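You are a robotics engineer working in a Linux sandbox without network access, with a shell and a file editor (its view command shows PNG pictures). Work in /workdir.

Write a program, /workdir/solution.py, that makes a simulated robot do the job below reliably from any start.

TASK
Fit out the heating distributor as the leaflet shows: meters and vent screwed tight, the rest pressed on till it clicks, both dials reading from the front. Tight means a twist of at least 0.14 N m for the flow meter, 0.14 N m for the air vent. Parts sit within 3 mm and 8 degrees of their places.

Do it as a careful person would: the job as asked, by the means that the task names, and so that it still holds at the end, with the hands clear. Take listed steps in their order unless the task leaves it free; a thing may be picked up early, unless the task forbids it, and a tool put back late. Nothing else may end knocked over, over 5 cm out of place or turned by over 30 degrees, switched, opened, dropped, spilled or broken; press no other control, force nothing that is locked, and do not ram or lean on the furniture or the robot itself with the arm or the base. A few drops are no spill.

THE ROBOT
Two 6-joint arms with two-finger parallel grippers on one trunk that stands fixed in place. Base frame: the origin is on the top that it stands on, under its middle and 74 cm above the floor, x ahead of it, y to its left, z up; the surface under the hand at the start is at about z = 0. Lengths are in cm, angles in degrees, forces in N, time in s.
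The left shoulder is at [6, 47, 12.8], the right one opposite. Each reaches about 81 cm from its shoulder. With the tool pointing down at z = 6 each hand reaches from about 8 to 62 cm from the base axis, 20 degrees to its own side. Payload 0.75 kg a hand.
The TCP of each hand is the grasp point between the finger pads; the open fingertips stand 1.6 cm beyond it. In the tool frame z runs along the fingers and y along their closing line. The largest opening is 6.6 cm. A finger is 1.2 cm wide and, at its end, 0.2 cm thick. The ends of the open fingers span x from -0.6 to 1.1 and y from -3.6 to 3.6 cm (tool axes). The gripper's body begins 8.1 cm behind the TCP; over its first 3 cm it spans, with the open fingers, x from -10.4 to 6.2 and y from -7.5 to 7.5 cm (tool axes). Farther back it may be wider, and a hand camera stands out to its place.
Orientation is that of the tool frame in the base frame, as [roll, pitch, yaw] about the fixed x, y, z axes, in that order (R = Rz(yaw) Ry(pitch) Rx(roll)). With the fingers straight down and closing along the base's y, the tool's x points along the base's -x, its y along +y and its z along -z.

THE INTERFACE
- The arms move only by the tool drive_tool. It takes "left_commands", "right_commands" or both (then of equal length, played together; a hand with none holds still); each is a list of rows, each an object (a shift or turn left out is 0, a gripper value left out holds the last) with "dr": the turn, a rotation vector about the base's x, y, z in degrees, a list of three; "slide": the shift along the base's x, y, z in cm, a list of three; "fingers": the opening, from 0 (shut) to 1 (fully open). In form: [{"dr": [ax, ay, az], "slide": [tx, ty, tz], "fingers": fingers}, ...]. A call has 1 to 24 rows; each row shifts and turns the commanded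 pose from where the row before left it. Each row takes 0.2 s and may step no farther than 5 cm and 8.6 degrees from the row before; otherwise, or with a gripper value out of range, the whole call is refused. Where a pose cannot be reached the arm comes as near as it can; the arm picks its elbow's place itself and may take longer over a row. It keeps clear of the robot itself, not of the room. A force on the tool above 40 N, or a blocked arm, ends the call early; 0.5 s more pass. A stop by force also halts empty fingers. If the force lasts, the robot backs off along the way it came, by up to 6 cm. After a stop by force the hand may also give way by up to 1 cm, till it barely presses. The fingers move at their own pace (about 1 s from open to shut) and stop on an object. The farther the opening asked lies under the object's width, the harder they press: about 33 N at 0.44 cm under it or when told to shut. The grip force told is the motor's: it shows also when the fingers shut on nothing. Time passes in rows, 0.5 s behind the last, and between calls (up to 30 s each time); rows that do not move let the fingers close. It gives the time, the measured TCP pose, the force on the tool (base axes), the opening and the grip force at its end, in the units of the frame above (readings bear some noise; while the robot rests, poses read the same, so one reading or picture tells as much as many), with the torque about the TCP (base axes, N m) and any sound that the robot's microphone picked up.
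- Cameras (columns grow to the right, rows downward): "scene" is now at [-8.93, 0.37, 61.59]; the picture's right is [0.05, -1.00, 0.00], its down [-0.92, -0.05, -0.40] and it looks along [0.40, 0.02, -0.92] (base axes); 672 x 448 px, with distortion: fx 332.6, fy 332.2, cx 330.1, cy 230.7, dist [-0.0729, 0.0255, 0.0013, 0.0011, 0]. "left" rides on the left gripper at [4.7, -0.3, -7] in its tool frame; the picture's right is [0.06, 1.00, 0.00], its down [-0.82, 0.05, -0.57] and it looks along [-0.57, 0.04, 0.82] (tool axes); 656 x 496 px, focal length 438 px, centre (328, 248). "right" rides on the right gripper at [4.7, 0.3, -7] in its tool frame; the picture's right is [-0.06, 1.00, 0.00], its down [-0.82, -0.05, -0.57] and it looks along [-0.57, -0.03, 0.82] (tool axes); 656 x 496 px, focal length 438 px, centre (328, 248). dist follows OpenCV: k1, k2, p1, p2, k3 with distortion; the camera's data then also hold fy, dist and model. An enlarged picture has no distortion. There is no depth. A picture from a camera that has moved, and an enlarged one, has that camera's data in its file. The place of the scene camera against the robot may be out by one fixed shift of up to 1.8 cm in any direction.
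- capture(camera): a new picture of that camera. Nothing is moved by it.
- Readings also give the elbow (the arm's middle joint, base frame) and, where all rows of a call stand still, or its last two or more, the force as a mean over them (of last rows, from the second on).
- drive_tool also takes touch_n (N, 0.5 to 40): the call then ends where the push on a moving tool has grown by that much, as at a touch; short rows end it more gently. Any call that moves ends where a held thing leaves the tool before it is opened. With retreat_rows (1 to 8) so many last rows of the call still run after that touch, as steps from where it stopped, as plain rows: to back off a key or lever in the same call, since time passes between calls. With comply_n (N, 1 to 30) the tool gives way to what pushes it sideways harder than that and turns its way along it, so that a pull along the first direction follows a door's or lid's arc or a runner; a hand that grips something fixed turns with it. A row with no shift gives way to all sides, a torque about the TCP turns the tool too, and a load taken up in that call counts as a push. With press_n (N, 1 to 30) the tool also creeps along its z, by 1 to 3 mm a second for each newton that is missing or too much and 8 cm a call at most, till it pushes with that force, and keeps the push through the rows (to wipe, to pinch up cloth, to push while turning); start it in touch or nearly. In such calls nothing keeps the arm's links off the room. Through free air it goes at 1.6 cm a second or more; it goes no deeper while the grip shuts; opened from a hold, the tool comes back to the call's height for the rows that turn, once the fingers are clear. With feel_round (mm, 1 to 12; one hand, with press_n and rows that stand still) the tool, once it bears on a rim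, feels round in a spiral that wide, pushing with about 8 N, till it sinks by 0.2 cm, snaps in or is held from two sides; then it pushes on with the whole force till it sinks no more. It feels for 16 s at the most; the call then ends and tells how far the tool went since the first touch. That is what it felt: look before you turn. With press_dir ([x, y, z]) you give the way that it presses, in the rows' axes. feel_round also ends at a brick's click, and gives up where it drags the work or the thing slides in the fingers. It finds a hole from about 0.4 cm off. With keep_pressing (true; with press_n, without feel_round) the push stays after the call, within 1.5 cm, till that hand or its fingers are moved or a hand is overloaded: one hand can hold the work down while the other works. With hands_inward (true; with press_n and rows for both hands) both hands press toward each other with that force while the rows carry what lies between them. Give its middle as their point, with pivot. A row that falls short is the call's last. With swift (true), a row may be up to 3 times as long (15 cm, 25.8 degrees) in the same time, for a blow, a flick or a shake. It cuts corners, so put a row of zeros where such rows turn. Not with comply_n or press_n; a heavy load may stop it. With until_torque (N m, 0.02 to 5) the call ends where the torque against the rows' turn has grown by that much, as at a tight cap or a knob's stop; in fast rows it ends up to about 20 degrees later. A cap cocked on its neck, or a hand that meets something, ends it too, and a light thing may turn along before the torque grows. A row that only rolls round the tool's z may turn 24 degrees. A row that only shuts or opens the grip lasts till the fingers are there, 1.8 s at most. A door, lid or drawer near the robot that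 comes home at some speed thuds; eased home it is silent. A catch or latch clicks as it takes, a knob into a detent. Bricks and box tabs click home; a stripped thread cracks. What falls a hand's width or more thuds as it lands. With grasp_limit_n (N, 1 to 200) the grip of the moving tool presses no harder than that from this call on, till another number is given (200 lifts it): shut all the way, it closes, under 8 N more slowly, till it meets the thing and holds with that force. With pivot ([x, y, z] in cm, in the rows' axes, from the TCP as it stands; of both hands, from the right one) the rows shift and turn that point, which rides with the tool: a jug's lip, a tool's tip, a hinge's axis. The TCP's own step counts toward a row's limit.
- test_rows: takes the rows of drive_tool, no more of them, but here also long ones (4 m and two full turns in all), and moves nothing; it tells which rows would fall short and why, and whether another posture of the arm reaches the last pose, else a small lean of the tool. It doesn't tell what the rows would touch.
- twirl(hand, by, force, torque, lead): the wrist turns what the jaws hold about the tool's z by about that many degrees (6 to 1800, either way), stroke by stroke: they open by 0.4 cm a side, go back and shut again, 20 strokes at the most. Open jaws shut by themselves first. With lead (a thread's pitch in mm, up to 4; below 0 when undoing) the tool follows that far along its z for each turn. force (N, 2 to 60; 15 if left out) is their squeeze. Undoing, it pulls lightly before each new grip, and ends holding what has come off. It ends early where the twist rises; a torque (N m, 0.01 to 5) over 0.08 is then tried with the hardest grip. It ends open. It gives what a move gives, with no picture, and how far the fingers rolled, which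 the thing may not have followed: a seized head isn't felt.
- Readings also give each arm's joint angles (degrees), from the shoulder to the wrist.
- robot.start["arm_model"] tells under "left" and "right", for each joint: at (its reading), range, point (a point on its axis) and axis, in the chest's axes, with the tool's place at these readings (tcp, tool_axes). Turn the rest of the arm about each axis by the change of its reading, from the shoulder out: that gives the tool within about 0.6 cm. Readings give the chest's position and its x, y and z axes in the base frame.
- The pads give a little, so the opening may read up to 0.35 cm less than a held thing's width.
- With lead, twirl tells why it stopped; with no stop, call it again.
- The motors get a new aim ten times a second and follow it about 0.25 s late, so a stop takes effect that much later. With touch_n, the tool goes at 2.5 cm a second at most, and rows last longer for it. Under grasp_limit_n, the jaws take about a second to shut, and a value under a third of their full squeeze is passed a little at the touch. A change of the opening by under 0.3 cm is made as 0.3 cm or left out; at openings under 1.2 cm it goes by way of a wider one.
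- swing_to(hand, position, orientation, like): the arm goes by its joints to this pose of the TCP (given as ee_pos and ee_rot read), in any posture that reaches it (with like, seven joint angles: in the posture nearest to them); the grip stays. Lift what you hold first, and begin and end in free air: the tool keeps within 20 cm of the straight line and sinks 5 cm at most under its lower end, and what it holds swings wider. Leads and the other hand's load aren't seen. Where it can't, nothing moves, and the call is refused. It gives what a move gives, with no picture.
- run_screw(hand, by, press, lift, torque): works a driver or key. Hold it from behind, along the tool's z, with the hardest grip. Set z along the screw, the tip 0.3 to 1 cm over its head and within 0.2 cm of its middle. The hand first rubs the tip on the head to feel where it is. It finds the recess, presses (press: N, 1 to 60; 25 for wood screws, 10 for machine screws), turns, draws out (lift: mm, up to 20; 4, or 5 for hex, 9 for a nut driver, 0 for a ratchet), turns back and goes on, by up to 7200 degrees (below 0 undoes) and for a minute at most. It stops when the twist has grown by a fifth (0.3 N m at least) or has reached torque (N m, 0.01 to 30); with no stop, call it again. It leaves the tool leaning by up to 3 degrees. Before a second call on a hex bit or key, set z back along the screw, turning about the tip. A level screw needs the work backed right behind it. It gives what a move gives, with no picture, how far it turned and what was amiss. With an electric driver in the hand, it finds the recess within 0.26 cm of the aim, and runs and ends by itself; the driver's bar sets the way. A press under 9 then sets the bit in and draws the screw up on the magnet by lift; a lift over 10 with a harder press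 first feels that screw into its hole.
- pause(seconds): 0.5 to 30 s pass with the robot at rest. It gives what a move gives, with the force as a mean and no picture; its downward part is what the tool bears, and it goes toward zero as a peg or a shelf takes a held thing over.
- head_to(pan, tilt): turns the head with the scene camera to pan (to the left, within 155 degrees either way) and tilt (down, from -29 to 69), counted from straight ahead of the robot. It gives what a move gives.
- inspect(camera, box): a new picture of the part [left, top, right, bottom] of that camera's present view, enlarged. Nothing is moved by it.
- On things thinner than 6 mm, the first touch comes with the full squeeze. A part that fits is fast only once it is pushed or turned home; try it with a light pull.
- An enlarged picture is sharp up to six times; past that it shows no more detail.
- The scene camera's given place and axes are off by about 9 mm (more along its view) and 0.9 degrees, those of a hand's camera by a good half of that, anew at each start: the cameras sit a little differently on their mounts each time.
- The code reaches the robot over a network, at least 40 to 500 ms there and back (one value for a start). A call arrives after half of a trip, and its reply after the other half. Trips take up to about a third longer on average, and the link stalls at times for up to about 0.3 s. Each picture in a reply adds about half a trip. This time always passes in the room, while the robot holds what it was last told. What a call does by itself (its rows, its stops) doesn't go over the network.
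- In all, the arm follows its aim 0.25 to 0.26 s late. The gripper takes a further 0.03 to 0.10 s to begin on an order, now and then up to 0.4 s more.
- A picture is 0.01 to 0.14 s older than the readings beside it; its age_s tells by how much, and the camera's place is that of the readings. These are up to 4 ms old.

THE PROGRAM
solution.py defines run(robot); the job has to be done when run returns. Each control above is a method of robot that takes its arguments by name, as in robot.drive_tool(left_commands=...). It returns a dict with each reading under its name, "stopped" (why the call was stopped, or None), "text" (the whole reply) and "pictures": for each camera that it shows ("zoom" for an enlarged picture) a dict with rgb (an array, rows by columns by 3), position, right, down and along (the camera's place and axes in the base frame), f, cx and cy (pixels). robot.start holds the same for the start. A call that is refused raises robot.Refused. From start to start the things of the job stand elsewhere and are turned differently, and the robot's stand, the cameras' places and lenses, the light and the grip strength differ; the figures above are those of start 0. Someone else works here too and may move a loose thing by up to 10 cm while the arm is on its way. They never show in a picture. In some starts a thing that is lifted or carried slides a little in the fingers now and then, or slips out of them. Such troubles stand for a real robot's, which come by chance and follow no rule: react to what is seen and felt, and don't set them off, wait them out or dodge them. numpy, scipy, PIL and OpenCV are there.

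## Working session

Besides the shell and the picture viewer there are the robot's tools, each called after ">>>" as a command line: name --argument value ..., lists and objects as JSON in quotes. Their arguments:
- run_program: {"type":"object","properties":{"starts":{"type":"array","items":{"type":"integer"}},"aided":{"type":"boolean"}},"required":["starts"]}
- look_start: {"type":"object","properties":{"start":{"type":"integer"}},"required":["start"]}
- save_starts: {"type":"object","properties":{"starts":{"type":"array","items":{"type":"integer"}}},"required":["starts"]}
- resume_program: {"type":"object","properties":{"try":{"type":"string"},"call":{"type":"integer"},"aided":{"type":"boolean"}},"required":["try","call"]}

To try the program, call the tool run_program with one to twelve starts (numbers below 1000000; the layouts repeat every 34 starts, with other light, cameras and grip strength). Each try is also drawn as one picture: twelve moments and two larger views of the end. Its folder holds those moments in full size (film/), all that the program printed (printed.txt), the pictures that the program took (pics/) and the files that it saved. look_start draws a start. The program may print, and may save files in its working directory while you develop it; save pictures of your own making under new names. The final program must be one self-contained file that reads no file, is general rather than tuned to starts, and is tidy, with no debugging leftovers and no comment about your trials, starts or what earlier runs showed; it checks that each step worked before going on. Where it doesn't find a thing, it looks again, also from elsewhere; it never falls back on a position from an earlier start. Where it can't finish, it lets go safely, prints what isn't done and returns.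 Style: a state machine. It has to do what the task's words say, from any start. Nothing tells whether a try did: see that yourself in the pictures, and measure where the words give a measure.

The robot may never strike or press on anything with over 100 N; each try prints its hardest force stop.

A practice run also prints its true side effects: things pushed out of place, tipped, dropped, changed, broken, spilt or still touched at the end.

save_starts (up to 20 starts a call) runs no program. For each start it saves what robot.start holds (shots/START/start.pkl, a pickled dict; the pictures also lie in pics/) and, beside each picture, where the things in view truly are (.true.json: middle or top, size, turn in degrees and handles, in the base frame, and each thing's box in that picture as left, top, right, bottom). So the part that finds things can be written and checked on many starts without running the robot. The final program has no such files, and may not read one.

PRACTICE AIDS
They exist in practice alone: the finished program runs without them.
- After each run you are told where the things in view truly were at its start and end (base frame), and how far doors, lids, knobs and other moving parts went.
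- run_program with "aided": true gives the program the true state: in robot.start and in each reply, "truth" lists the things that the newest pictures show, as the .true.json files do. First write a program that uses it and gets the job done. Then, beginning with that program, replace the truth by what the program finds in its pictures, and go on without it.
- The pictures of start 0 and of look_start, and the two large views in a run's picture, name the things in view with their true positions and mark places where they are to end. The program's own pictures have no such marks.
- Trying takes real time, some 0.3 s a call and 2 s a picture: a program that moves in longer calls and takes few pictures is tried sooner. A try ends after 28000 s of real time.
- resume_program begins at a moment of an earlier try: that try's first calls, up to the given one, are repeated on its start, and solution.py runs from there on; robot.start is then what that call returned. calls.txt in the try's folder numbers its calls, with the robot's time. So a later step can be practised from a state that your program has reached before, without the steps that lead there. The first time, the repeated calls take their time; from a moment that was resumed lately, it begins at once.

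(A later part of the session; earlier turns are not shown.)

```bash
cd /workdir && cat src/i_job.py
```

```text
# ------------------------------------------------------------------- the job

PARKED = {hand: pose((26, SHOULDER[hand][1], 26)) @ POINTING_DOWN for hand in HANDS}
FIRM_GRIP, SCREW_GRIP = 200, 16     # N; the lighter grip slips at a twist that is tight but safe
TIGHT = 0.185                       # N m as read: the 0.14 asked for, and the wrist's own friction
LEAD, THREAD = 0.15 / 360, 1080     # cm for each degree, and degrees until a thread is home
MOST_SETBACKS = 8


class Job:
    """The state machine. Each state is a method that returns the next one."""

    def __init__(self, robot):
        self.robot = robot
        self.calibration = Calibration(robot.start)
        self.world = World(self.calibration)
        self.arms = {hand: Arm(robot, hand, self.calibration) for hand in HANDS}
        self.arm = self.arms["left"]        # the one at work; the other is parked
        self.task = None                    # the kind and the seat that are being worked on
        self.plan = self.part = self.stance = None
        self.grasp = None                   # the tool's pose in the frame of the part that it holds
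        self.setbacks = Counter()

    def run(self):
        state = self.get_bearings
        while state:
            try:
                state = state()
            except (Mishap, self.robot.Refused) as mishap:
                state = self.after(state, mishap)

    def after(self, state, mishap):
        print(f"{state.__name__}: {mishap}")
        self.setbacks[self.task] += 1
        if self.setbacks[self.task] > MOST_SETBACKS + 4 or state == self.finish:
            return self.report if state == self.finish else self.finish
        return self.get_bearings if self.world.leaflet is None else self.recover

    # ---- means

    def travel(self, goal, opening=None):
        """Takes the hand and what it holds over everything else to a pose."""
        points = [BODY_POINTS, finger_points(max(self.arm.opening, opening or 0))[::2]]
        if self.grasp is not None:
            points.append(place(inverse(self.grasp), self.part.kind.solid.skin(1.0)))
        terrain = self.world.terrain([self.part] if self.grasp is not None else [])
        self.arm.follow(way(self.arm.hand, self.arm.joints, goal, np.vstack(points), terrain), opening)

    def park(self):
        if self.arm.miss(PARKED[self.arm.hand]) > 4:
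            self.travel(PARKED[self.arm.hand])

    def use(self, hand):
        if hand != self.arm.hand:
            self.park()
            self.arm = self.arms[hand]

    def look(self):
        view = self.arm.look()
        if self.grasp is not None and self.part.seat is None:
            self.part.pose = self.arm.tool @ inverse(self.grasp)
        self.world.prepare(view)
        return view

    def scene(self, pan=0):
        """A sharp view of the whole table from the head."""
        self.robot.head_to(pan=pan, tilt=62)
        whole = self.robot.capture(camera="scene")["pictures"]["scene"]
        tiles = [self.robot.inspect(camera="scene", box=[left, top, left + 224, top + 149])["pictures"]["zoom"]
                 for top in (80, 229) for left in (0, 224, 448)]
        return self.calibration.view(mosaic(whole, tiles), "scene", camera_pose(whole))

    def survey(self):
        self.park()
        view = self.scene()
        self.world.prepare(view)
        self.world.survey(view)
        return view

    def holds_part(self):
        return -0.45 < self.arm.opening - 2 * self.part.kind.radius < 0.15

    def check_hold(self, view, slack):
        """Sees how the part lies in the fingers. It may have slid by about `slack` cm."""
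        if not self.holds_part():
            raise Mishap(f"the {self.part.kind.name} isn't between the fingers")
        tool = self.arm.tool
        frame = tool @ inverse(self.grasp)
        prior = certainty([slack, 0.04, slack, 1.0, 18 * slack, 1.0], tool[:3, :3], place(tool, Z) - frame[:3, 3])
        sighting = self.world.track(view, self.part.kind, frame, prior, [self.part])
        if sighting:
            self.grasp = squared_up(inverse(sighting.pose) @ tool)
            self.part.pose = tool @ inverse(self.grasp)
        return sighting is not None

    def let_go(self, seat=None):
        """Opens the hand, backs off and looks."""
        arm, part = self.arm, self.part
        if part.seat is None:
            part.pose, part.seat = arm.tool @ inverse(self.grasp), seat
            part.pose = tidied(part.kind, part.pose) if seat is None else inverse(self.world.distributor) @ part.pose
        self.grasp = None
        arm.open(self.stance.opening)
        arm.glide(backed_off(arm.tool, 1.5), backed_off(arm.tool, STAND_OFF))
        return self.look()

    def is_open(self, kind, index):
        below = kind not in RESTS_ON or self.world.is_home(RESTS_ON[kind], index)
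        return below and not self.world.is_home(kind, index) and self.setbacks[kind, index] <= MOST_SETBACKS

    # ---- states

    def get_bearings(self):
        """Finds the furniture and the parts, and learns the errors of cameras and joints."""
        world = self.world
        for hand, arm in self.arms.items():
            self.calibration.see_fingers(self.robot.start["pictures"][hand], hand)
            arm.follow([joints_for(hand, PARKED[hand])])
        for pan in (0, 12, -12):
            scene = self.scene(pan)
            if world.find_sites(scene):
                break
        else:
            print("The distributor can't be found.")
            return self.report
        world.survey(scene)
        for hand, side in zip(HANDS, (1, -1)):
            self.use(hand)
            middle = world.distributor[:3, 3] + 8 * Z
            for shift, distance, spin, lean in (((0, 5), 25, 0, 10), ((0, 7), 20, 45, 0), ((-2, 3), 20, -40, 20)):
                self.travel(looking_at(hand, middle + (shift[0], side * shift[1], 0), distance, spin, lean))
                world.learn_sites(self.arm.look())
            self.travel(looking_at(hand, (30, side * 32, 1), 32))
            world.learn_sites(self.arm.look())
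        scene.camera = self.calibration.camera(*scene.source)
        world.learn_sites(scene)
        world.find_leaflet(scene)
        world.parts.clear()
        world.survey(scene)
        return self.choose

    def choose(self):
        """Takes up the next seat in the leaflet's order, and the part that is easiest to bring there."""
        world = self.world
        if not (self.task and self.is_open(*self.task)):
            tasks = [(kind, index) for kind in KINDS for index in range(len(kind.seats)) if self.is_open(kind, index)]
            if not tasks:
                return self.finish
            kind = tasks[0][0]
            supply = SHOULDER["left" if sum(part.pose[1, 3] for part in world.loose(kind)) > 0 else "right"]
            self.task = max((task for task in tasks if task[0] is kind),
                            key=lambda task: length(world.seat(*task)[:3, 3] - supply))
        seated = world.seated(*self.task)
        parts = [seated] if seated else world.loose(self.task[0])
        if not parts:
            return self.search
        self.plan = Plan(world, *self.task)
        choices = [(self.plan.best_pick(part, self.arms), part) for part in parts]
        self.stance, self.part = min(choices, key=lambda choice: choice[0].cost - choice[1].trust)
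        if np.isinf(self.stance.cost):
            self.part = None
            self.survey()
            raise Mishap(f"no way to take hold of a {self.task[0].name}")
        return self.turn if seated and seated.kind in TURNED else self.approach

    def search(self):
        """Looks for a part from the head, and then with the hands from all over the table."""
        world, kind = self.world, self.task[0]
        self.survey()
        tour = [(hand, (x, side * y, 1)) for hand, side in zip(HANDS, (1, -1))
                for x, y in ((46, 44), (47, 26), (43, 7), (24, 8), (10, 22), (28, 30), (30, 52))]
        for hand, point in tour[::1 if kind in (METER, *HOOPS) else -1]:
            if world.loose(kind):
                return self.choose
            self.use(hand)
            self.travel(looking_at(hand, point, 30), FULL_OPENING)
            world.survey(self.look(), [kind for kind in KINDS if world.missing(kind) > 0], known=list(world.parts))
        if not world.loose(kind):
            self.setbacks[self.task] += 4
        return self.choose

    def approach(self):
        """Hovers over the part and looks at it from near by."""
        for _ in range(3):
            self.use(self.stance.hand)
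            self.travel(backed_off(self.stance.tool, STAND_OFF), self.stance.opening)
            view = self.look()
            if not self.world.spot(view, self.part, ROUGHLY, afresh=True):
                return self.lost
            self.world.check_neighbours(view, self.part)
            self.stance = self.plan.best_pick(self.part, self.arms)
            if np.isinf(self.stance.cost):
                break
            if self.stance.hand == self.arm.hand and self.arm.miss(backed_off(self.stance.tool, STAND_OFF)) < 2:
                return self.pick
        raise Mishap(f"no way to take hold of this {self.part.kind.name}")

    def lost(self):
        self.world.forget(self.part)
        self.part = None
        self.setbacks[self.task] += 0.7
        self.survey()
        return self.choose

    def pick(self):
        arm, world, part = self.arm, self.world, self.part
        before = world.grasp_frame(part)
        arm.glide(backed_off(self.stance.tool, STAND_OFF - 1), backed_off(self.stance.tool, 3),
                  opening=self.stance.opening)
        if not world.spot(self.look(), part, NEARLY):
            raise Mishap(f"the {part.kind.name} isn't where it was")
        frame = world.grasp_frame(part)
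        grip = part.kind.grip.height * Z
        goal = shifted(pose(axes=turn_between(before[:3, 2], frame[:3, 2])) @ shifted(self.stance.tool, -place(before, grip)),
                       place(frame, grip))
        self.close_on(goal, frame, FIRM_GRIP)
        if part.seat is not None:
            return self.press
        arm.glide(shifted(arm.tool, 3 * Z), pace=0.5)
        self.check_hold(self.look(), 0.2)
        return self.carry

    def close_on(self, goal, frame, force):
        """Takes hold of the part, whose pose is `frame`, with the tool at the goal."""
        arm = self.arm
        if arm.miss(goal) > 1:
            arm.glide(backed_off(goal, 0.9))
            arm.glide(goal, pace=0.4)
        if arm.miss(goal) > 0.6:
            raise Mishap("something is in the fingers' way")
        arm.settle(goal, 0.1, 3)
        tool = arm.tool
        arm.shut(force)
        if not self.holds_part():
            raise Mishap(f"the fingers didn't close on the {self.part.kind.name}")
        self.grasp = squared_up(inverse(frame) @ tool)
        if self.part.seat is None:
            self.grasp[1, 3] = 0

    def carry(self):
        """Brings the held part over its seat, or over a place on the table to take it anew from."""
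        kind = self.part.kind
        for attempt in range(4):
            self.stance, is_seat = self.plan.best_drop(self.part, self.arm, self.grasp, self.is_open(*self.task))
            if np.isinf(self.stance.cost):
                return self.put_away
            over = shifted(self.stance.tool, Z * (kind.entry + 1.5 if is_seat else 2.5))
            if attempt and self.arm.miss(over) < 1.5:
                return self.perch if is_seat else self.set_down
            self.travel(over)
            self.check_hold(self.look(), 0.35)
        return self.put_away

    def put_away(self):
        """Sets a part down that can't go on as it is held, on any bare place that suits the grasp."""
        self.setbacks[self.task] += 1
        kind = self.part.kind
        self.plan.spots = resting_poses(kind, self.plan.terrain(self.part), self.world.ground, True)
        self.stance, _ = self.plan.best_drop(self.part, self.arm, self.grasp, False)
        if np.isinf(self.stance.cost):
            raise Mishap(f"no place to set the {kind.name} down")
        self.travel(shifted(self.stance.tool, 2.5 * Z))
        return self.set_down

    def set_down(self):
        goal = self.stance.tool
        self.arm.glide(shifted(goal, 0.6 * Z))
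        self.arm.settle(shifted(goal, 0.5 * Z), 0.15, 2)
        self.arm.glide(shifted(goal, -0.15 * Z), pace=0.2, free=False)
        self.setbacks[self.task] += 0.6
        return self.choose if self.world.spot(self.let_go(), self.part, ROUGHLY, afresh=True) else self.lost

    def over_seat(self, rise):
        """The tool's pose with the held part square over its seat, spun as the stance has it."""
        seat = self.plan.seat
        spin = bearing(seat[:3, :3].T @ self.stance.tool[:3, 1]) - 90
        return seat @ pose(Z * rise) @ about(2, spin) @ self.grasp

    def rise(self):
        return place(inverse(self.plan.seat) @ self.arm.tool @ inverse(self.grasp), (0, 0, 0))[2]

    def perch(self):
        """Lowers the held part into its seat."""
        arm, kind = self.arm, self.part.kind
        arm.sounds = ""
        arm.glide(self.over_seat(kind.entry + 0.5), self.over_seat(kind.mouth + 0.5))
        for _ in range(3):
            self.check_hold(self.look(), 0.15)
            arm.settle(self.over_seat(kind.mouth + 0.3), 0.07)
            arm.glide(self.over_seat(kind.mouth - 0.5), pace=0.2, free=False)
            if self.rise() > kind.mouth - 0.25:
                low = self.over_seat(kind.mouth - 0.6)
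                circle = [shifted(low, about(2, spin)[:3, 0] * 0.25) for spin in range(0, 405, 45)]
                arm.glide(*circle, low, free=False)
            if self.rise() < kind.mouth - 0.25:
                break
            arm.glide(self.over_seat(kind.mouth + 0.5))
        else:
            raise Mishap(f"the {kind.name} doesn't go into its seat")
        arm.glide(self.over_seat(0.1), pace=0.2, free=False)
        if self.plan.finishing[arm.hand][nearest_lean(self.grasp)] < self.plan.regrasp:
            return self.press
        self.ease_off()
        return self.choose if self.check_seated(self.let_go(self.plan.index)) else self.lost

    def ease_off(self):
        self.arm.push(self.arm.tool, 0 * Z, self.arm.tool[:3, 3])

    def check_seated(self, view):
        """Looks at a part that was let go on its seat; one that lies askew there counts as loose."""
        part, world = self.part, self.world
        if not world.spot(view, part, [0.15, 0.15, 0.3, 4, 4, 4]):
            return False
        aside = length(part.pose[:2, 3] - part.kind.seats[part.seat][:2])
        if aside > 0.45 or angle(part.pose[:3, 2], Z) > 14 or rise_of(part) > part.kind.mouth + 0.1:
            part.pose, part.seat = tidied(part.kind, world.pose_of(part)), None
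            self.setbacks[self.task] += 1
        return True

    def press(self):
        """Pushes the held part straight down, harder and harder, until it clicks."""
        arm, part = self.arm, self.part
        goal, point = self.over_seat(0.05), self.plan.seat[:3, 3] + part.kind.mouth * Z
        for force in (6, 11, 16, 20, 24, 28):
            clicked = "snap" in arm.sounds
            arm.push(goal, -force * Z, point)
            if clicked:
                break
        clicked = "snap" in arm.sounds
        self.ease_off()
        seen = self.check_seated(self.let_go(self.plan.index))
        part.home = clicked and part.seat is not None
        if not part.home:
            self.setbacks[self.task] += 1
        return self.choose if seen or clicked else self.lost

    def turn(self):
        """Comes to a part that rests in its seat and has to be turned."""
        hand, grasp, spins, opening = self.plan.best_stroke(self.part)
        self.use(hand)
        self.stroke = grasp, spins
        self.stance = Stance(0, hand, self.world.grasp_frame(self.part) @ about(2, spins[0]) @ grasp, opening)
        return self.screw if self.part.kind in THREADED else self.face

    def come_to(self, spin):
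        """Hovers over the seated part at this spin and looks at it."""
        self.travel(backed_off(self.world.grasp_frame(self.part) @ about(2, spin) @ self.stroke[0], STAND_OFF - 2),
                    self.stance.opening)
        view = self.look()
        return view if self.check_seated(view) and self.part.seat is not None else None

    def sweep(self, frame, grasp, start, end, lead=0.0, **options):
        """Spins the hand about a part's axis."""
        spins = line(start, end, 7.4)[1:]
        self.arm.follow([joints_toward(self.arm.hand, frame @ pose(Z * lead * (spin - start)) @ about(2, spin) @ grasp)
                         for spin in spins], **options)

    def screw(self):
        """Screws the part in stroke by stroke, until the fingers slip on it at a tight twist."""
        arm, part, (grasp, spins) = self.arm, self.part, self.stroke
        if not self.come_to(spins[0]):
            return self.lost if part.seat is not None else self.choose
        rise, squeeze, tight = np.clip(rise_of(part), 0, part.kind.perch), SCREW_GRIP, 0
        while tight < 2:
            if part.turned > 2.5 * THREAD:
                part.turned = 0
                raise Mishap(f"the {part.kind.name} doesn't get tight")
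            frame, spin = self.plan.seat @ pose(Z * rise), spins[0]
            self.close_on(frame @ about(2, spin) @ grasp, frame, squeeze + 4 * (part.turned > 1.4 * THREAD))
            held = about(2, -spin) @ inverse(frame) @ arm.tool
            while spin > spins[-1] and tight < 2:
                step = min(12 if tight else 30 if part.turned > THREAD - 130 else 80, spin - spins[-1])
                self.sweep(self.plan.seat @ pose(Z * (rise - 0.1)), held, spin, spin - step, LEAD, free=False)
                spin, rise, part.turned = spin - step, max(rise - LEAD * step, 0), part.turned + step
                tight = tight + 1 if arm.torque[2] > TIGHT else 0
            if tight < 2:
                self.grasp = None
                arm.open(self.stance.opening)
                self.sweep(self.plan.seat @ pose(Z * rise), grasp, spin, spins[0])
                self.look()
        self.check_seated(self.let_go())
        part.home = part.seat is not None and rise_of(part) < 0.3
        if not part.home:
            raise Mishap(f"the {part.kind.name} is tight but not home")
        return self.choose

    def misturn(self, view):
        """By how much the seated dial has to be turned to read from the front, or None."""
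        frame = faced(view, self.part.kind, self.world.pose_of(self.part))
        return None if frame is None else wrap(bearing(self.plan.seat[:3, 0]) - bearing(frame[:3, 0]))

    def face(self):
        """Turns a dial in its socket until it reads from the front, and keeps hold of it."""
        arm, part, (grasp, spins) = self.arm, self.part, self.stroke
        middle, half = spins.mean(), np.ptp(spins) / 2
        spin = middle
        for _ in range(6):
            view = self.come_to(spin)
            if not view:
                return self.lost if part.seat is not None else self.choose
            wrong = self.misturn(view)
            if wrong is None:
                spin = middle + half * (0.6 if spin <= middle else -0.6)
                continue
            step = np.clip(wrong, -2 * half, 2 * half)
            start = np.clip(middle - step / 2, middle - half, middle + half)
            frame = self.world.grasp_frame(part)
            self.sweep(frame, backed_off(grasp, STAND_OFF - 2), spin, start)
            self.close_on(frame @ about(2, start) @ grasp, frame, FIRM_GRIP)
            held, spin = about(2, -start) @ inverse(frame) @ arm.tool, start + step
            self.sweep(frame, held, start, spin, free=False)
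            wrong = self.misturn(self.look())
            if wrong is not None and abs(wrong) < 12:
                self.stance = self.stance._replace(tool=frame @ about(2, spin + wrong) @ held)
                arm.sounds = ""
                return self.press
            self.let_go()
        raise Mishap(f"the {part.kind.name} can't be turned to the front")

    def recover(self):
        """Gets the hand clear after a mishap, and takes stock."""
        arm = self.arm
        if self.grasp is not None and self.holds_part() and self.part.seat is None:
            arm.glide(shifted(arm.tool, Z * (self.part.kind.entry + 1)), pace=0.5)
            self.check_hold(self.look(), 0.5)
            return self.carry if self.setbacks[self.task] % 3 < 2 else self.put_away
        dropped = self.grasp is not None and self.part.seat is None
        self.grasp = None
        if self.part in self.world.parts:
            arm.open(max(arm.opening, 2 * self.part.kind.radius + 0.8))
            arm.glide(backed_off(arm.tool, 4), pace=0.5)
        return self.lost if dropped else self.choose

    def finish(self):
        for hand in HANDS:
            self.use(hand)
            self.park()
        return self.report

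    def report(self):
        undone = [f"{kind.name} {index + 1}" for kind in KINDS for index in range(len(kind.seats))
                  if not self.world.is_home(kind, index)]
        print("Not done: " + ", ".join(undone) if undone else "The distributor is fitted out.")


def run(robot):
    Job(robot).run()
```

```bash
cd /workdir && cat src/a_geometry.py src/b_models.py
```

```text
import functools
import itertools
from collections import Counter, namedtuple
from dataclasses import dataclass

import cv2
import numpy as np
from scipy.spatial import ConvexHull
from scipy.spatial.transform import Rotation

cv2.setNumThreads(1)

# ------------------------------------------------------------------ geometry
# Lengths are in cm and angles in degrees. A pose is a 4 x 4 matrix; a twist is a shift
# and a turn (a rotation vector) about the pose's own origin.

X, Y, Z = np.eye(3)


def length(v):
    return np.linalg.norm(v, axis=-1)


def unit(v):
    v = np.asarray(v, float)
    return v / np.maximum(length(v), 1e-12)[..., None]


def angle(a, b):
    return np.degrees(np.arccos(np.clip(np.sum(unit(a) * unit(b), -1), -1, 1)))


def bearing(v):
    return np.degrees(np.arctan2(v[..., 1], v[..., 0]))


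def wrap(degrees):
    return (degrees + 180) % 360 - 180


def turn(vector):
    return cv2.Rodrigues(np.radians(np.asarray(vector, float)))[0]


def turn_of(matrix):
    return Rotation.from_matrix(matrix).as_rotvec(degrees=True)


def turn_between(a, b):
    """The shortest turn that takes direction a to direction b."""
    axis = np.cross(a, b)
    if length(axis) < 1e-9:
        axis = np.cross(a, X if abs(a[0]) < 0.9 else Y)
    return turn(unit(axis) * angle(a, b))


def about(axis, degrees):
    """Poses turned about axis 0, 1 or 2, for one angle or an array of them."""
    a = np.radians(degrees)
    i, j = (axis + 1) % 3, (axis + 2) % 3
    result = np.zeros(np.shape(a) + (4, 4))
    result[..., 3, 3] = result[..., axis, axis] = 1
    result[..., i, i] = result[..., j, j] = np.cos(a)
    result[..., j, i] = np.sin(a)
    result[..., i, j] = -result[..., j, i]
    return result


def pose(position=(0, 0, 0), axes=np.eye(3)):
    result = np.eye(4)
    result[:3, :3], result[:3, 3] = axes, position
    return result


def along_axis(position, axis):
    return pose(position, turn_between(Z, unit(axis)))


def inverse(frame):
    return pose(-frame[:3, :3].T @ frame[:3, 3], frame[:3, :3].T)


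def place(frame, points):
    return np.asarray(points, float) @ frame[:3, :3].T + frame[:3, 3]


def place_all(frames, points):
    """The points as each of many poses places them."""
    return points @ np.swapaxes(frames[..., :3, :3], -1, -2) + frames[..., None, :3, 3]


def shifted(frame, shift):
    result = frame.copy()
    result[..., :3, 3] += shift
    return result


def nudged(frame, twist):
    return pose(frame[:3, 3] + twist[:3], turn(twist[3:]) @ frame[:3, :3])


def twist_to(frame, goal):
    return np.r_[goal[:3, 3] - frame[:3, 3], turn_of(goal[:3, :3] @ frame[:3, :3].T)]


def lever(offset):
    """Turns a twist about the origin into the same twist about a point at this offset."""
    return np.block([[np.eye(3), np.radians(np.cross(np.eye(3), offset)).T], [np.zeros((3, 3)), np.eye(3)]])


def certainty(spread, axes=np.eye(3), pivot=(0, 0, 0)):
    """The information matrix of a twist with these standard deviations along the axes at the pivot."""
    to_pivot = np.kron(np.eye(2), axes.T) @ lever(pivot)
    return to_pivot.T @ np.diag(1 / np.square(spread)) @ to_pivot


def ramp(value, zero, one):
    return np.clip((value - zero) / (one - zero), 0, 1)


def grid(xs, ys):
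    return np.stack(np.meshgrid(xs, ys, indexing="ij"), -1)


def line(a, b, spacing):
    return np.linspace(a, b, max(2, int(np.ceil(np.linalg.norm(np.subtract(a, b)) / spacing)) + 1))


# -------------------------------------------------------------------- solids

class Lathe:
    """A solid of turned pieces, each (origin, axis, profile).

    A profile lists (radius, height, paint) corners; the paint is that of the band to the
    next corner. Pieces that are only round by approximation come under `rough`: they
    hide and block, but give no edges.
    """

    def __init__(self, pieces, rough=(), spacing=0.2):
        bands, paints, points, tangents, limbs = [], [], [], [], []
        for index, (origin, axis, profile) in enumerate([*pieces, *rough]):
            frame, sharp = along_axis(origin, axis), index < len(pieces)
            for (r0, h0, paint), (r1, h1, _) in zip(profile, profile[1:]):
                bands.append([*origin, *frame[:3, 2], r0, h0, r1, h1 + 1e-3 * (h0 == h1)])
                paints.append(paint)
                limbs.append(round(abs(h1 - h0) / spacing) * sharp)
            for radius, height in dict.fromkeys(c[:2] for c in profile if c[0] > 0 and sharp):
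                spokes = about(2, np.linspace(0, 360, 6 + int(6 * radius / spacing), endpoint=False))
                points.append(place(frame, spokes[:, :3, 0] * radius + Z * height))
                tangents.append(spokes[:, :3, 1] @ frame[:3, :3].T)
        self.bands, self.paints = np.array(bands), np.array(paints)
        self.rim_points, self.rim_tangents = np.vstack(points), np.vstack(tangents)
        self.limb_band = np.repeat(np.arange(len(bands)), limbs)
        self.limb_share = np.concatenate([(np.arange(n) + 0.5) / max(n, 1) for n in limbs])
        ends = np.vstack([self.bands[:, :3] + self.bands[:, 3:6] * self.bands[:, [k]] for k in (7, 9)])
        self.middle = (ends.min(0) + ends.max(0)) / 2
        self.size = np.hypot(length(ends - self.middle), np.r_[self.bands[:, 6], self.bands[:, 8]]).max()

    def edges(self, eye):
        """Points and directions of the rims and of the outlines as seen from the eye."""
        band = self.bands[self.limb_band]
        origin, axis, (r0, h0, r1, h1) = band[:, :3], band[:, 3:6], band[:, 6:].T
        height = np.sum((eye - origin) * axis, 1)
        out = eye - origin - height[:, None] * axis
        slope, rise = (r1 - r0) / (h1 - h0), self.limb_share * (h1 - h0)
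        cos = (r0 + slope * (height - h0)) / np.maximum(length(out), 1e-6)
        sin, keep = np.sqrt(1 - np.minimum(cos ** 2, 1)), np.abs(cos) < 0.99
        points, tangents = [self.rim_points], [self.rim_tangents]
        for side in (1, -1):
            spoke = cos[:, None] * unit(out) + side * sin[:, None] * np.cross(axis, unit(out))
            centre = origin + axis * (h0 + rise)[:, None]
            points.append((centre + spoke * (r0 + slope * rise)[:, None])[keep])
            tangents.append(unit(axis + spoke * slope[:, None])[keep])
        return np.vstack(points), np.vstack(tangents)

    def meet(self, eye, rays):
        """How far each unit ray from the eye goes till it meets each band."""
        origin, axis, (r0, h0, r1, h1) = self.bands[:, :3], self.bands[:, 3:6], self.bands[:, 6:].T
        offset, slope = eye - origin, (r1 - r0) / (h1 - h0)
        height = np.sum(offset * axis, 1)
        radius = r0 + slope * (height - h0)
        climb = rays @ axis.T
        a = 1 - climb ** 2 * (1 + slope ** 2)
        b = rays @ offset.T - climb * (height + slope * radius)
        square = b * b - a * (np.sum(offset ** 2, 1) - height ** 2 - radius ** 2)
        ray, band = np.nonzero((square > 0) & (a != 0))
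        a, b, root = a[ray, band], b[ray, band], np.sqrt(square[ray, band])
        found = np.full(len(ray), np.inf)
        for t in ((-b - root) / a, (-b + root) / a):
            share = (height[band] + t * climb[ray, band] - h0[band]) / (h1 - h0)[band]
            found = np.where((share >= 0) & (share <= 1) & (t > 0) & (t < found), t, found)
        result = np.full(climb.shape, np.inf)
        result[ray, band] = found
        return result

    def depth(self, eye, rays):
        return self.meet(eye, rays).min(1)

    @functools.cache
    def skin(self, spacing):
        """Points all over the surface."""
        points = []
        for band in self.bands:
            spokes = about(2, np.linspace(0, 360, 6 + int(6.3 * max(band[6::2]) / spacing)))[:, :3, 0]
            circles = [spokes * radius + Z * height for radius, height in line(band[6:8], band[8:], spacing)]
            points.append(place(along_axis(band[:3], band[3:6]), np.vstack(circles)))
        return np.vstack(points)


class Block:
    """A convex solid, given by its corners."""

    def __init__(self, corners):
        self.corners = np.array(corners, float)
        self.planes = np.unique(ConvexHull(self.corners).equations.round(6), axis=0)
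        self.middle = (self.corners.min(0) + self.corners.max(0)) / 2
        self.size = length(self.corners - self.middle).max()

    def depth(self, eye, rays):
        closing = rays @ self.planes[:, :3].T
        t = -(self.planes[:, :3] @ eye + self.planes[:, 3]) / np.where(closing == 0, 1e-12, closing)
        enter, leave = np.where(closing < 0, t, 0).max(1), np.where(closing >= 0, t, np.inf).min(1)
        return np.where(enter < leave, enter, np.inf)


def lattice(corners, counts):
    """Points on the faces of a block whose eight corners come in the order of a box's."""
    shares = [np.linspace((1, 0), (0, 1), count) for count in counts]
    points = np.einsum("ai,bj,ck,ijkx->abcx", *shares, np.reshape(corners, (2, 2, 2, 3)))
    points[1:-1, 1:-1, 1:-1] = np.nan
    return points[np.isfinite(points[..., 0])]


def box(xs, ys, zs):
    return Block(list(itertools.product(xs, ys, zs)))


class Wire:
    """Straight edges, each given by its two ends, and the blocks that hide some of them."""

    def __init__(self, segments, spacing, blocks=()):
        runs = [line(a, b, spacing) for a, b in segments]
        self.points = np.vstack(runs)
        self.tangents = np.vstack([np.tile(unit(run[-1] - run[0]), (len(run), 1)) for run in runs])
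        self.blocks = blocks
        self.middle = self.points.mean(0)
        self.size = length(self.points - self.middle).max()

    def edges(self, eye):
        return self.points, self.tangents

    def depth(self, eye, rays):
        return np.min([np.full(len(rays), np.inf), *(block.depth(eye, rays) for block in self.blocks)], 0)


def framework(blocks, spacing):
    """Boxes as one solid with edges."""
    return Wire([(a, b) for block in blocks for a, b in itertools.combinations(block.corners, 2)
                 if np.sum(a != b) == 1], spacing, blocks)


Body = namedtuple("Body", "solid pose")


def first_hit(bodies, eye, rays):
    """How far each unit ray from the eye goes till it meets one of the bodies."""
    nearest = np.full(len(rays), np.inf)
    for solid, frame in bodies:
        middle = place(frame, solid.middle) - eye
        near = np.flatnonzero(middle @ middle - np.maximum(rays @ middle, 0) ** 2 < solid.size ** 2)
        if len(near):
            depth = solid.depth(place(inverse(frame), eye), rays[near] @ frame[:3, :3])
            nearest[near] = np.minimum(nearest[near], depth)
    return nearest


# -------------------------------------------------------------------- models

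FULL_OPENING, FINGERTIP = 6.6, 1.55
FINGER_CORNERS = np.array([(-0.1, 0, 1.55), (0.8, 0, 1.55), (-0.1, 0.15, 1.55), (0.8, 0.15, 1.55),
                           (-2.2, 0.45, -4.7), (1.9, 0.45, -4.7), (-2.2, 0.9, -4.7), (1.9, 3.6, -4.7)])
KNUCKLE_CORNERS = np.array([(2.15, 0.4, -4.1), (2.15, 3.5, -4.1), (2.75, 0.45, -4.6), (2.75, 4.0, -4.6),
                            (2.75, 0.45, -8.1), (2.75, 4.2, -8.1), (1.2, 0.45, -8.1), (1.2, 4.2, -8.1),
                            (1.2, 0.4, -4.1), (1.2, 3.5, -4.1)])
FINGER_BLOCKS = {side: [Block(corners * [1, side, 1]) for corners in (FINGER_CORNERS, KNUCKLE_CORNERS)]
                 for side in (1, -1)}
OPEN_FINGER_EDGES = Wire([(np.multiply(a, [1, side, 1]), np.multiply(b, [1, side, 1]))
                          for side in (1, -1) for a, b in [((0.77, 3.263, 1.538), (-0.07, 3.263, 1.538)),
                                                           ((-0.128, 3.27, 1.447), (-1.51, 3.596, -3.0)),
                                                           ((0.972, 3.237, 1.428), (1.896, 5.059, -3.0))]], 0.06)


HAND_BLOCKS = [box((-3.2, 3.2), (-7.5, 7.5), (-12, -8.1)),      # the rails that the fingers run on
               box((-10.4, 0), (-3.2, 3.2), (-14, -8.1)),       # a bracket
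               box((2.8, 7.0), (-2.8, 2.8), (-11, -5.8)),       # the camera
               box((-3.5, 3.5), (-3.5, 3.5), (-23, -12))]       # the wrist

# The robot's stands: the post of the head and the two arms' bases.
POST = box((-14, 2.5), (-2.5, 2.5), (0, 70))
STANDS = [box((-20, 5.5), (-5.5, 5.5), (0, 3))]
for _y in (47, -47):
    STANDS += [Block([(x, _y + y, z) for x, y in ((16.2, 6), (10, 12), (-20, 12), (16.2, -6), (10, -12), (-20, -12))
                      for z in (0, 2.5)]), box((-20, 13), (_y - 7.5, _y + 7.5), (0, 16))]


def finger_bodies(tool, opening):
    return [Body(block, tool @ pose(Y * side * opening / 2)) for side in (1, -1) for block in FINGER_BLOCKS[side]]


# The distributor's frame: x along the bars away from the dials, y toward the red bar, z from the table.
BAR_Y, BAR_Z, PORT_TOP, VALVE_SHOULDER, SOCKET_TOP = 3.6, 5.8, 9.08, 8.08, 9.8
CIRCUIT_X, VENT_X, SOCKET_X = (-7.1, -1.6, 3.9, 9.4), 14.8, -12.8


def painted(paint, *corners):
    return [(radius, height, paint) for radius, height in corners]


def drum(paint, radius, low, high):
    return painted(paint, (0, low), (radius, low), (radius, high), (0, high))


def distributor_solid():
    pieces, rough = [], []
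    for y, colour in ((BAR_Y, "red"), (-BAR_Y, "blue")):
        bar = (0, y, BAR_Z)
        pieces.append((bar, X, [(1.7, -14.48, "brass"), (1.7, -11.48, colour), (1.7, -10.8, "brass"),
                                (1.7, 16.33, "brass"), (0, 16.33, "brass")]))
        pieces += [(bar, X, drum("grey", 1.87, x - 0.68, x + 0.68)) for x in (-9.79, 12.1)]
        pieces.append(((SOCKET_X, y, 0), Z, painted(colour, (1.1, BAR_Z), (1.1, SOCKET_TOP), (0.58, SOCKET_TOP),
                                                    (0.43, SOCKET_TOP - 0.12), (0, SOCKET_TOP - 0.12))))
        rough.append((bar, X, drum("grey", 2.1, -16.4, -14.55)))
    port = painted("brass", (1.59, BAR_Z), (1.59, PORT_TOP), (0.84, PORT_TOP), (0.69, PORT_TOP - 0.15),
                   (0, PORT_TOP - 0.15))
    valve = painted("brass", (1.48, BAR_Z), (1.48, VALVE_SHOULDER), (1.0, VALVE_SHOULDER), (1.0, 9.12),
                    (0.85, 9.28), (0, 9.28))
    pieces += [((x, BAR_Y, 0), Z, port) for x in (*CIRCUIT_X, VENT_X)]
    pieces += [((x, -BAR_Y, 0), Z, valve) for x in CIRCUIT_X]
    return Lathe(pieces, rough, spacing=0.25)


DISTRIBUTOR = distributor_solid()
DISTRIBUTOR_FEET = [box((-11, 13.3), (-5, 5), (0, 4.5)),
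                    *(box((x - 1.1, x + 1.1), (-7.3, 7.3), (0, 1.5)) for x in (-9.79, 12.1))]
DISTRIBUTOR_MARKS = ([((x, y, BAR_Z + 0.8), "brass", 1) for x in np.arange(-8, 16.5, 2) for y in (BAR_Y, -BAR_Y)]
                     + [((SOCKET_X, BAR_Y, 9), "red", 5), ((SOCKET_X, -BAR_Y, 9), "blue", 5)])

# The bench is the board with its rails and racks. Its frame lies on the table under the
# board's middle, with x toward the leaflet.
BOARD_TOP, BOARD_HALF = 1.2, np.array([14.8, 43.05])
RACK_X, RAIL_Y, RAIL_TOP = 9.47, 42.68, 1.9
BENCH = framework([box((-14.8, 14.8), (-43.05, 43.05), (0, BOARD_TOP)),
                   box((-14.8, 14.8), (42.3, 43.05), (BOARD_TOP, RAIL_TOP)),
                   box((-14.8, 14.8), (-43.05, -42.3), (BOARD_TOP, RAIL_TOP)),
                   box((7.78, 11.16), (19.73, 40.55), (BOARD_TOP, 2.65)),
                   box((7.78, 11.16), (-39.53, -21.0), (BOARD_TOP, 3.48))], 0.5)
BENCH_MARKS = [((x, y, RAIL_TOP), "orange", 1) for x in np.linspace(-14.4, 14.4, 17) for y in (RAIL_Y, -RAIL_Y)]
TABLE_LOW, TABLE_HIGH = np.array([-42, -60]), np.array([40, 60])

# The leaflet leans back on a wedge behind the board. Its frame lies under the middle of its lower edge.
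LEAFLET_MARKS = [mark for white, inset in ((1, 0.5), (-1, -0.5)) for mark in
                 [((inset, y, 0.3), "white", white) for y in range(-20, 21, 4)]
                 + [((0.53 * z, side * (21.2 - inset), z), "white", 2 * white) for z in (3, 8) for side in (1, -1)]]
LEAFLET = [box((0.53 * z - 0.5, 22), (-21.6, 21.6), (0, z + 2)) for z in np.arange(0, 28, 2.0)]


Grip = namedtuple("Grip", "height depth offset floor")
# The pads take a part's axis at `height`, their tips reaching `depth` past that point,
# which lies at `offset` along the tool's x. No fingertip comes lower on the part than `floor`.


@dataclass(eq=False)
class Kind:
    """A kind of part. Its frame has z along its axis and the origin at its lower end when fitted."""
    name: str
    profile: list
    grip: Grip
    seats: list             # its origin when home, in the distributor's frame
    entry: float            # how far over home it must be to clear its seat,
    mouth: float            # to begin its close fit,
    perch: float            # and at most, when it rests in its seat before it is driven home
    paint: str              # the paint that gives it away, and the least area of it that shows
    area: float
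    tilts: tuple            # how it may come to rest, the usual ways first
    holes: tuple = ()       # its origin when it stands in a rack, in the bench's frame

    def __post_init__(self):
        self.solid = Lathe([((0, 0, 0), Z, self.profile)], spacing=0.12)
        self.radius, self.height = np.array([corner[:2] for corner in self.profile]).max(0)


def dial_kind(colour, y):
    profile = (painted("grey", (0, 0), (0.4, 0)) + painted(colour, (0.4, 2.0), (2.0, 2.0), (2.0, 3.25))
               + painted("white", (1.72, 3.38), (0, 3.38)))
    return Kind(colour + " dial", profile, Grip(2.6, 0.6, 0.15, 1.0), [(SOCKET_X, y, SOCKET_TOP - 2.0)],
                entry=2.0, mouth=2.0, perch=1.2, paint=colour, area=0.8,
                tilts=((0, 51, 180), (15, 32, 70, 90, 110, 160)), holes=[(RACK_X, y, 1.48) for y in (-30.3, -23.4)])


STEM = painted("brass", (0, 0), (0.46, 0), (0.61, 0.15))
METER = Kind("flow meter",
             STEM + painted("black", (0.61, 1.22), (1.17, 1.22), (1.17, 3.27), (1.02, 3.43))
             + painted("clear", (0.69, 3.43), (0.69, 6.6), (0.5, 6.8), (0, 6.8)),
             Grip(2.45, 0.6, 0.15, 1.5), [(x, BAR_Y, PORT_TOP - 1.22) for x in CIRCUIT_X],
             entry=1.22, mouth=1.22, perch=0.75, paint="black", area=1.5,
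             tilts=((0, 92), (75, 108)), holes=[(RACK_X, 21.73 + 5.6 * k, 1.42) for k in range(4)])
VENT = Kind("air vent",
            STEM + painted("brass", (0.61, 1.22), (1.38, 1.22), (1.38, 5.0), (1.18, 5.2))
            + painted("black", (0.5, 5.2), (0.5, 5.9), (0, 5.9)),
            Grip(3.3, 0.8, 0.15, 1.5), [(VENT_X, BAR_Y, PORT_TOP - 1.22)],
            entry=1.22, mouth=1.22, perch=0.75, paint="brass", area=2.0,
            tilts=((0, 90), (75, 105)), holes=[(RACK_X, -37.17, 2.24)])
COLLAR = Kind("lock collar",
              painted("red", (1.25, 0), (1.7, 0), (1.7, 1.23), (1.35, 1.27), (1.25, 1.16), (1.25, 0)),
              Grip(0.7, 0.5, 0.25, 0.22), [(x, BAR_Y, PORT_TOP) for x in CIRCUIT_X],
              entry=5.7, mouth=2.3, perch=1.0, paint="red", area=0.9, tilts=((0,), (15, 30, 45, 60, 88)))
RING = Kind("adaptor ring",
            painted("grey", (1.04, 0), (1.61, 0), (1.61, 0.88), (1.49, 1.01), (1.16, 1.01), (1.04, 0.88), (1.04, 0)),
            Grip(0.6, 0.45, 0.25, 0.18), [(x, -BAR_Y, VALVE_SHOULDER) for x in CIRCUIT_X],
            entry=1.75, mouth=1.2, perch=0.7, paint="grey", area=0.9, tilts=((0,), (15, 30, 45, 60, 88)))
ACTUATOR = Kind("actuator head",
                painted("hollow", (0, 1.5), (1.65, 1.5)) + painted("white", (1.65, 0), (2.0, 0), (2.0, 4.5), (1.7, 4.8))
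                + painted("blue", (0.9, 4.8), (0.9, 5.03), (0, 5.03)),
                Grip(2.6, 0.9, 0.2, 1.0), [(x, -BAR_Y, VALVE_SHOULDER) for x in CIRCUIT_X],
                entry=1.75, mouth=1.05, perch=0.7, paint="white", area=3.5, tilts=((0, 90, 180), (18, 72, 108, 162)))
RED_DIAL, BLUE_DIAL = dial_kind("red", BAR_Y), dial_kind("blue", -BAR_Y)
DIALS, THREADED, HOOPS = (RED_DIAL, BLUE_DIAL), (METER, VENT), (COLLAR, RING)
TURNED = THREADED + DIALS
RESTS_ON = {COLLAR: METER, ACTUATOR: RING}
NEEDLE = 150       # the bearing, on an upright dial, of the number that its needle points to
KINDS = (METER, VENT, COLLAR, RING, ACTUATOR, RED_DIAL, BLUE_DIAL)      # in the leaflet's order


# ------------------------------------------------------------------- terrain

class Terrain:
    """A map of how high things stand."""

    CELL, CORNER, SHAPE = 0.2, np.array([-24, -72]), np.array([520, 720])

    def __init__(self, bodies):
        self.heights = np.zeros(self.SHAPE, np.float32)
        blocks = [place(frame, solid.corners) for solid, frame in bodies if isinstance(solid, Block)]
        for corners in sorted(blocks, key=lambda corners: corners[:, 2].max()):
            outline = cv2.convexHull(((corners[:, :2] - self.CORNER) / self.CELL - 0.5).astype(np.float32))
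            cv2.fillConvexPoly(self.heights, np.round(outline[..., ::-1] * 16).astype(np.int32),
                               corners[:, 2].max(), shift=4)
        for solid, frame in bodies:
            if isinstance(solid, Lathe):
                points = place(frame, solid.skin(0.14))
                np.maximum.at(self.heights.ravel(), self.cells(points), points[:, 2].astype(np.float32))
        self.layers = {0: self.heights}

    def cells(self, points):
        i, j = (np.clip(((points[..., k] - self.CORNER[k]) / self.CELL).astype(int), 0, self.SHAPE[k] - 1)
                for k in (0, 1))
        return i * self.SHAPE[1] + j

    def height(self, points, margin=0.0):
        """The greatest height within a margin round each point; with a margin below 0, the least."""
        steps = round(margin / self.CELL)
        if steps not in self.layers:
            disc = cv2.getStructuringElement(cv2.MORPH_ELLIPSE, (2 * abs(steps) + 1,) * 2)
            self.layers[steps] = (cv2.dilate if steps > 0 else cv2.erode)(self.heights, disc)
        return self.layers[steps].ravel()[self.cells(points)]

    def headroom(self, points, margin=0.0):
        return (points[..., 2] - self.height(points, margin)).min(-1)
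```

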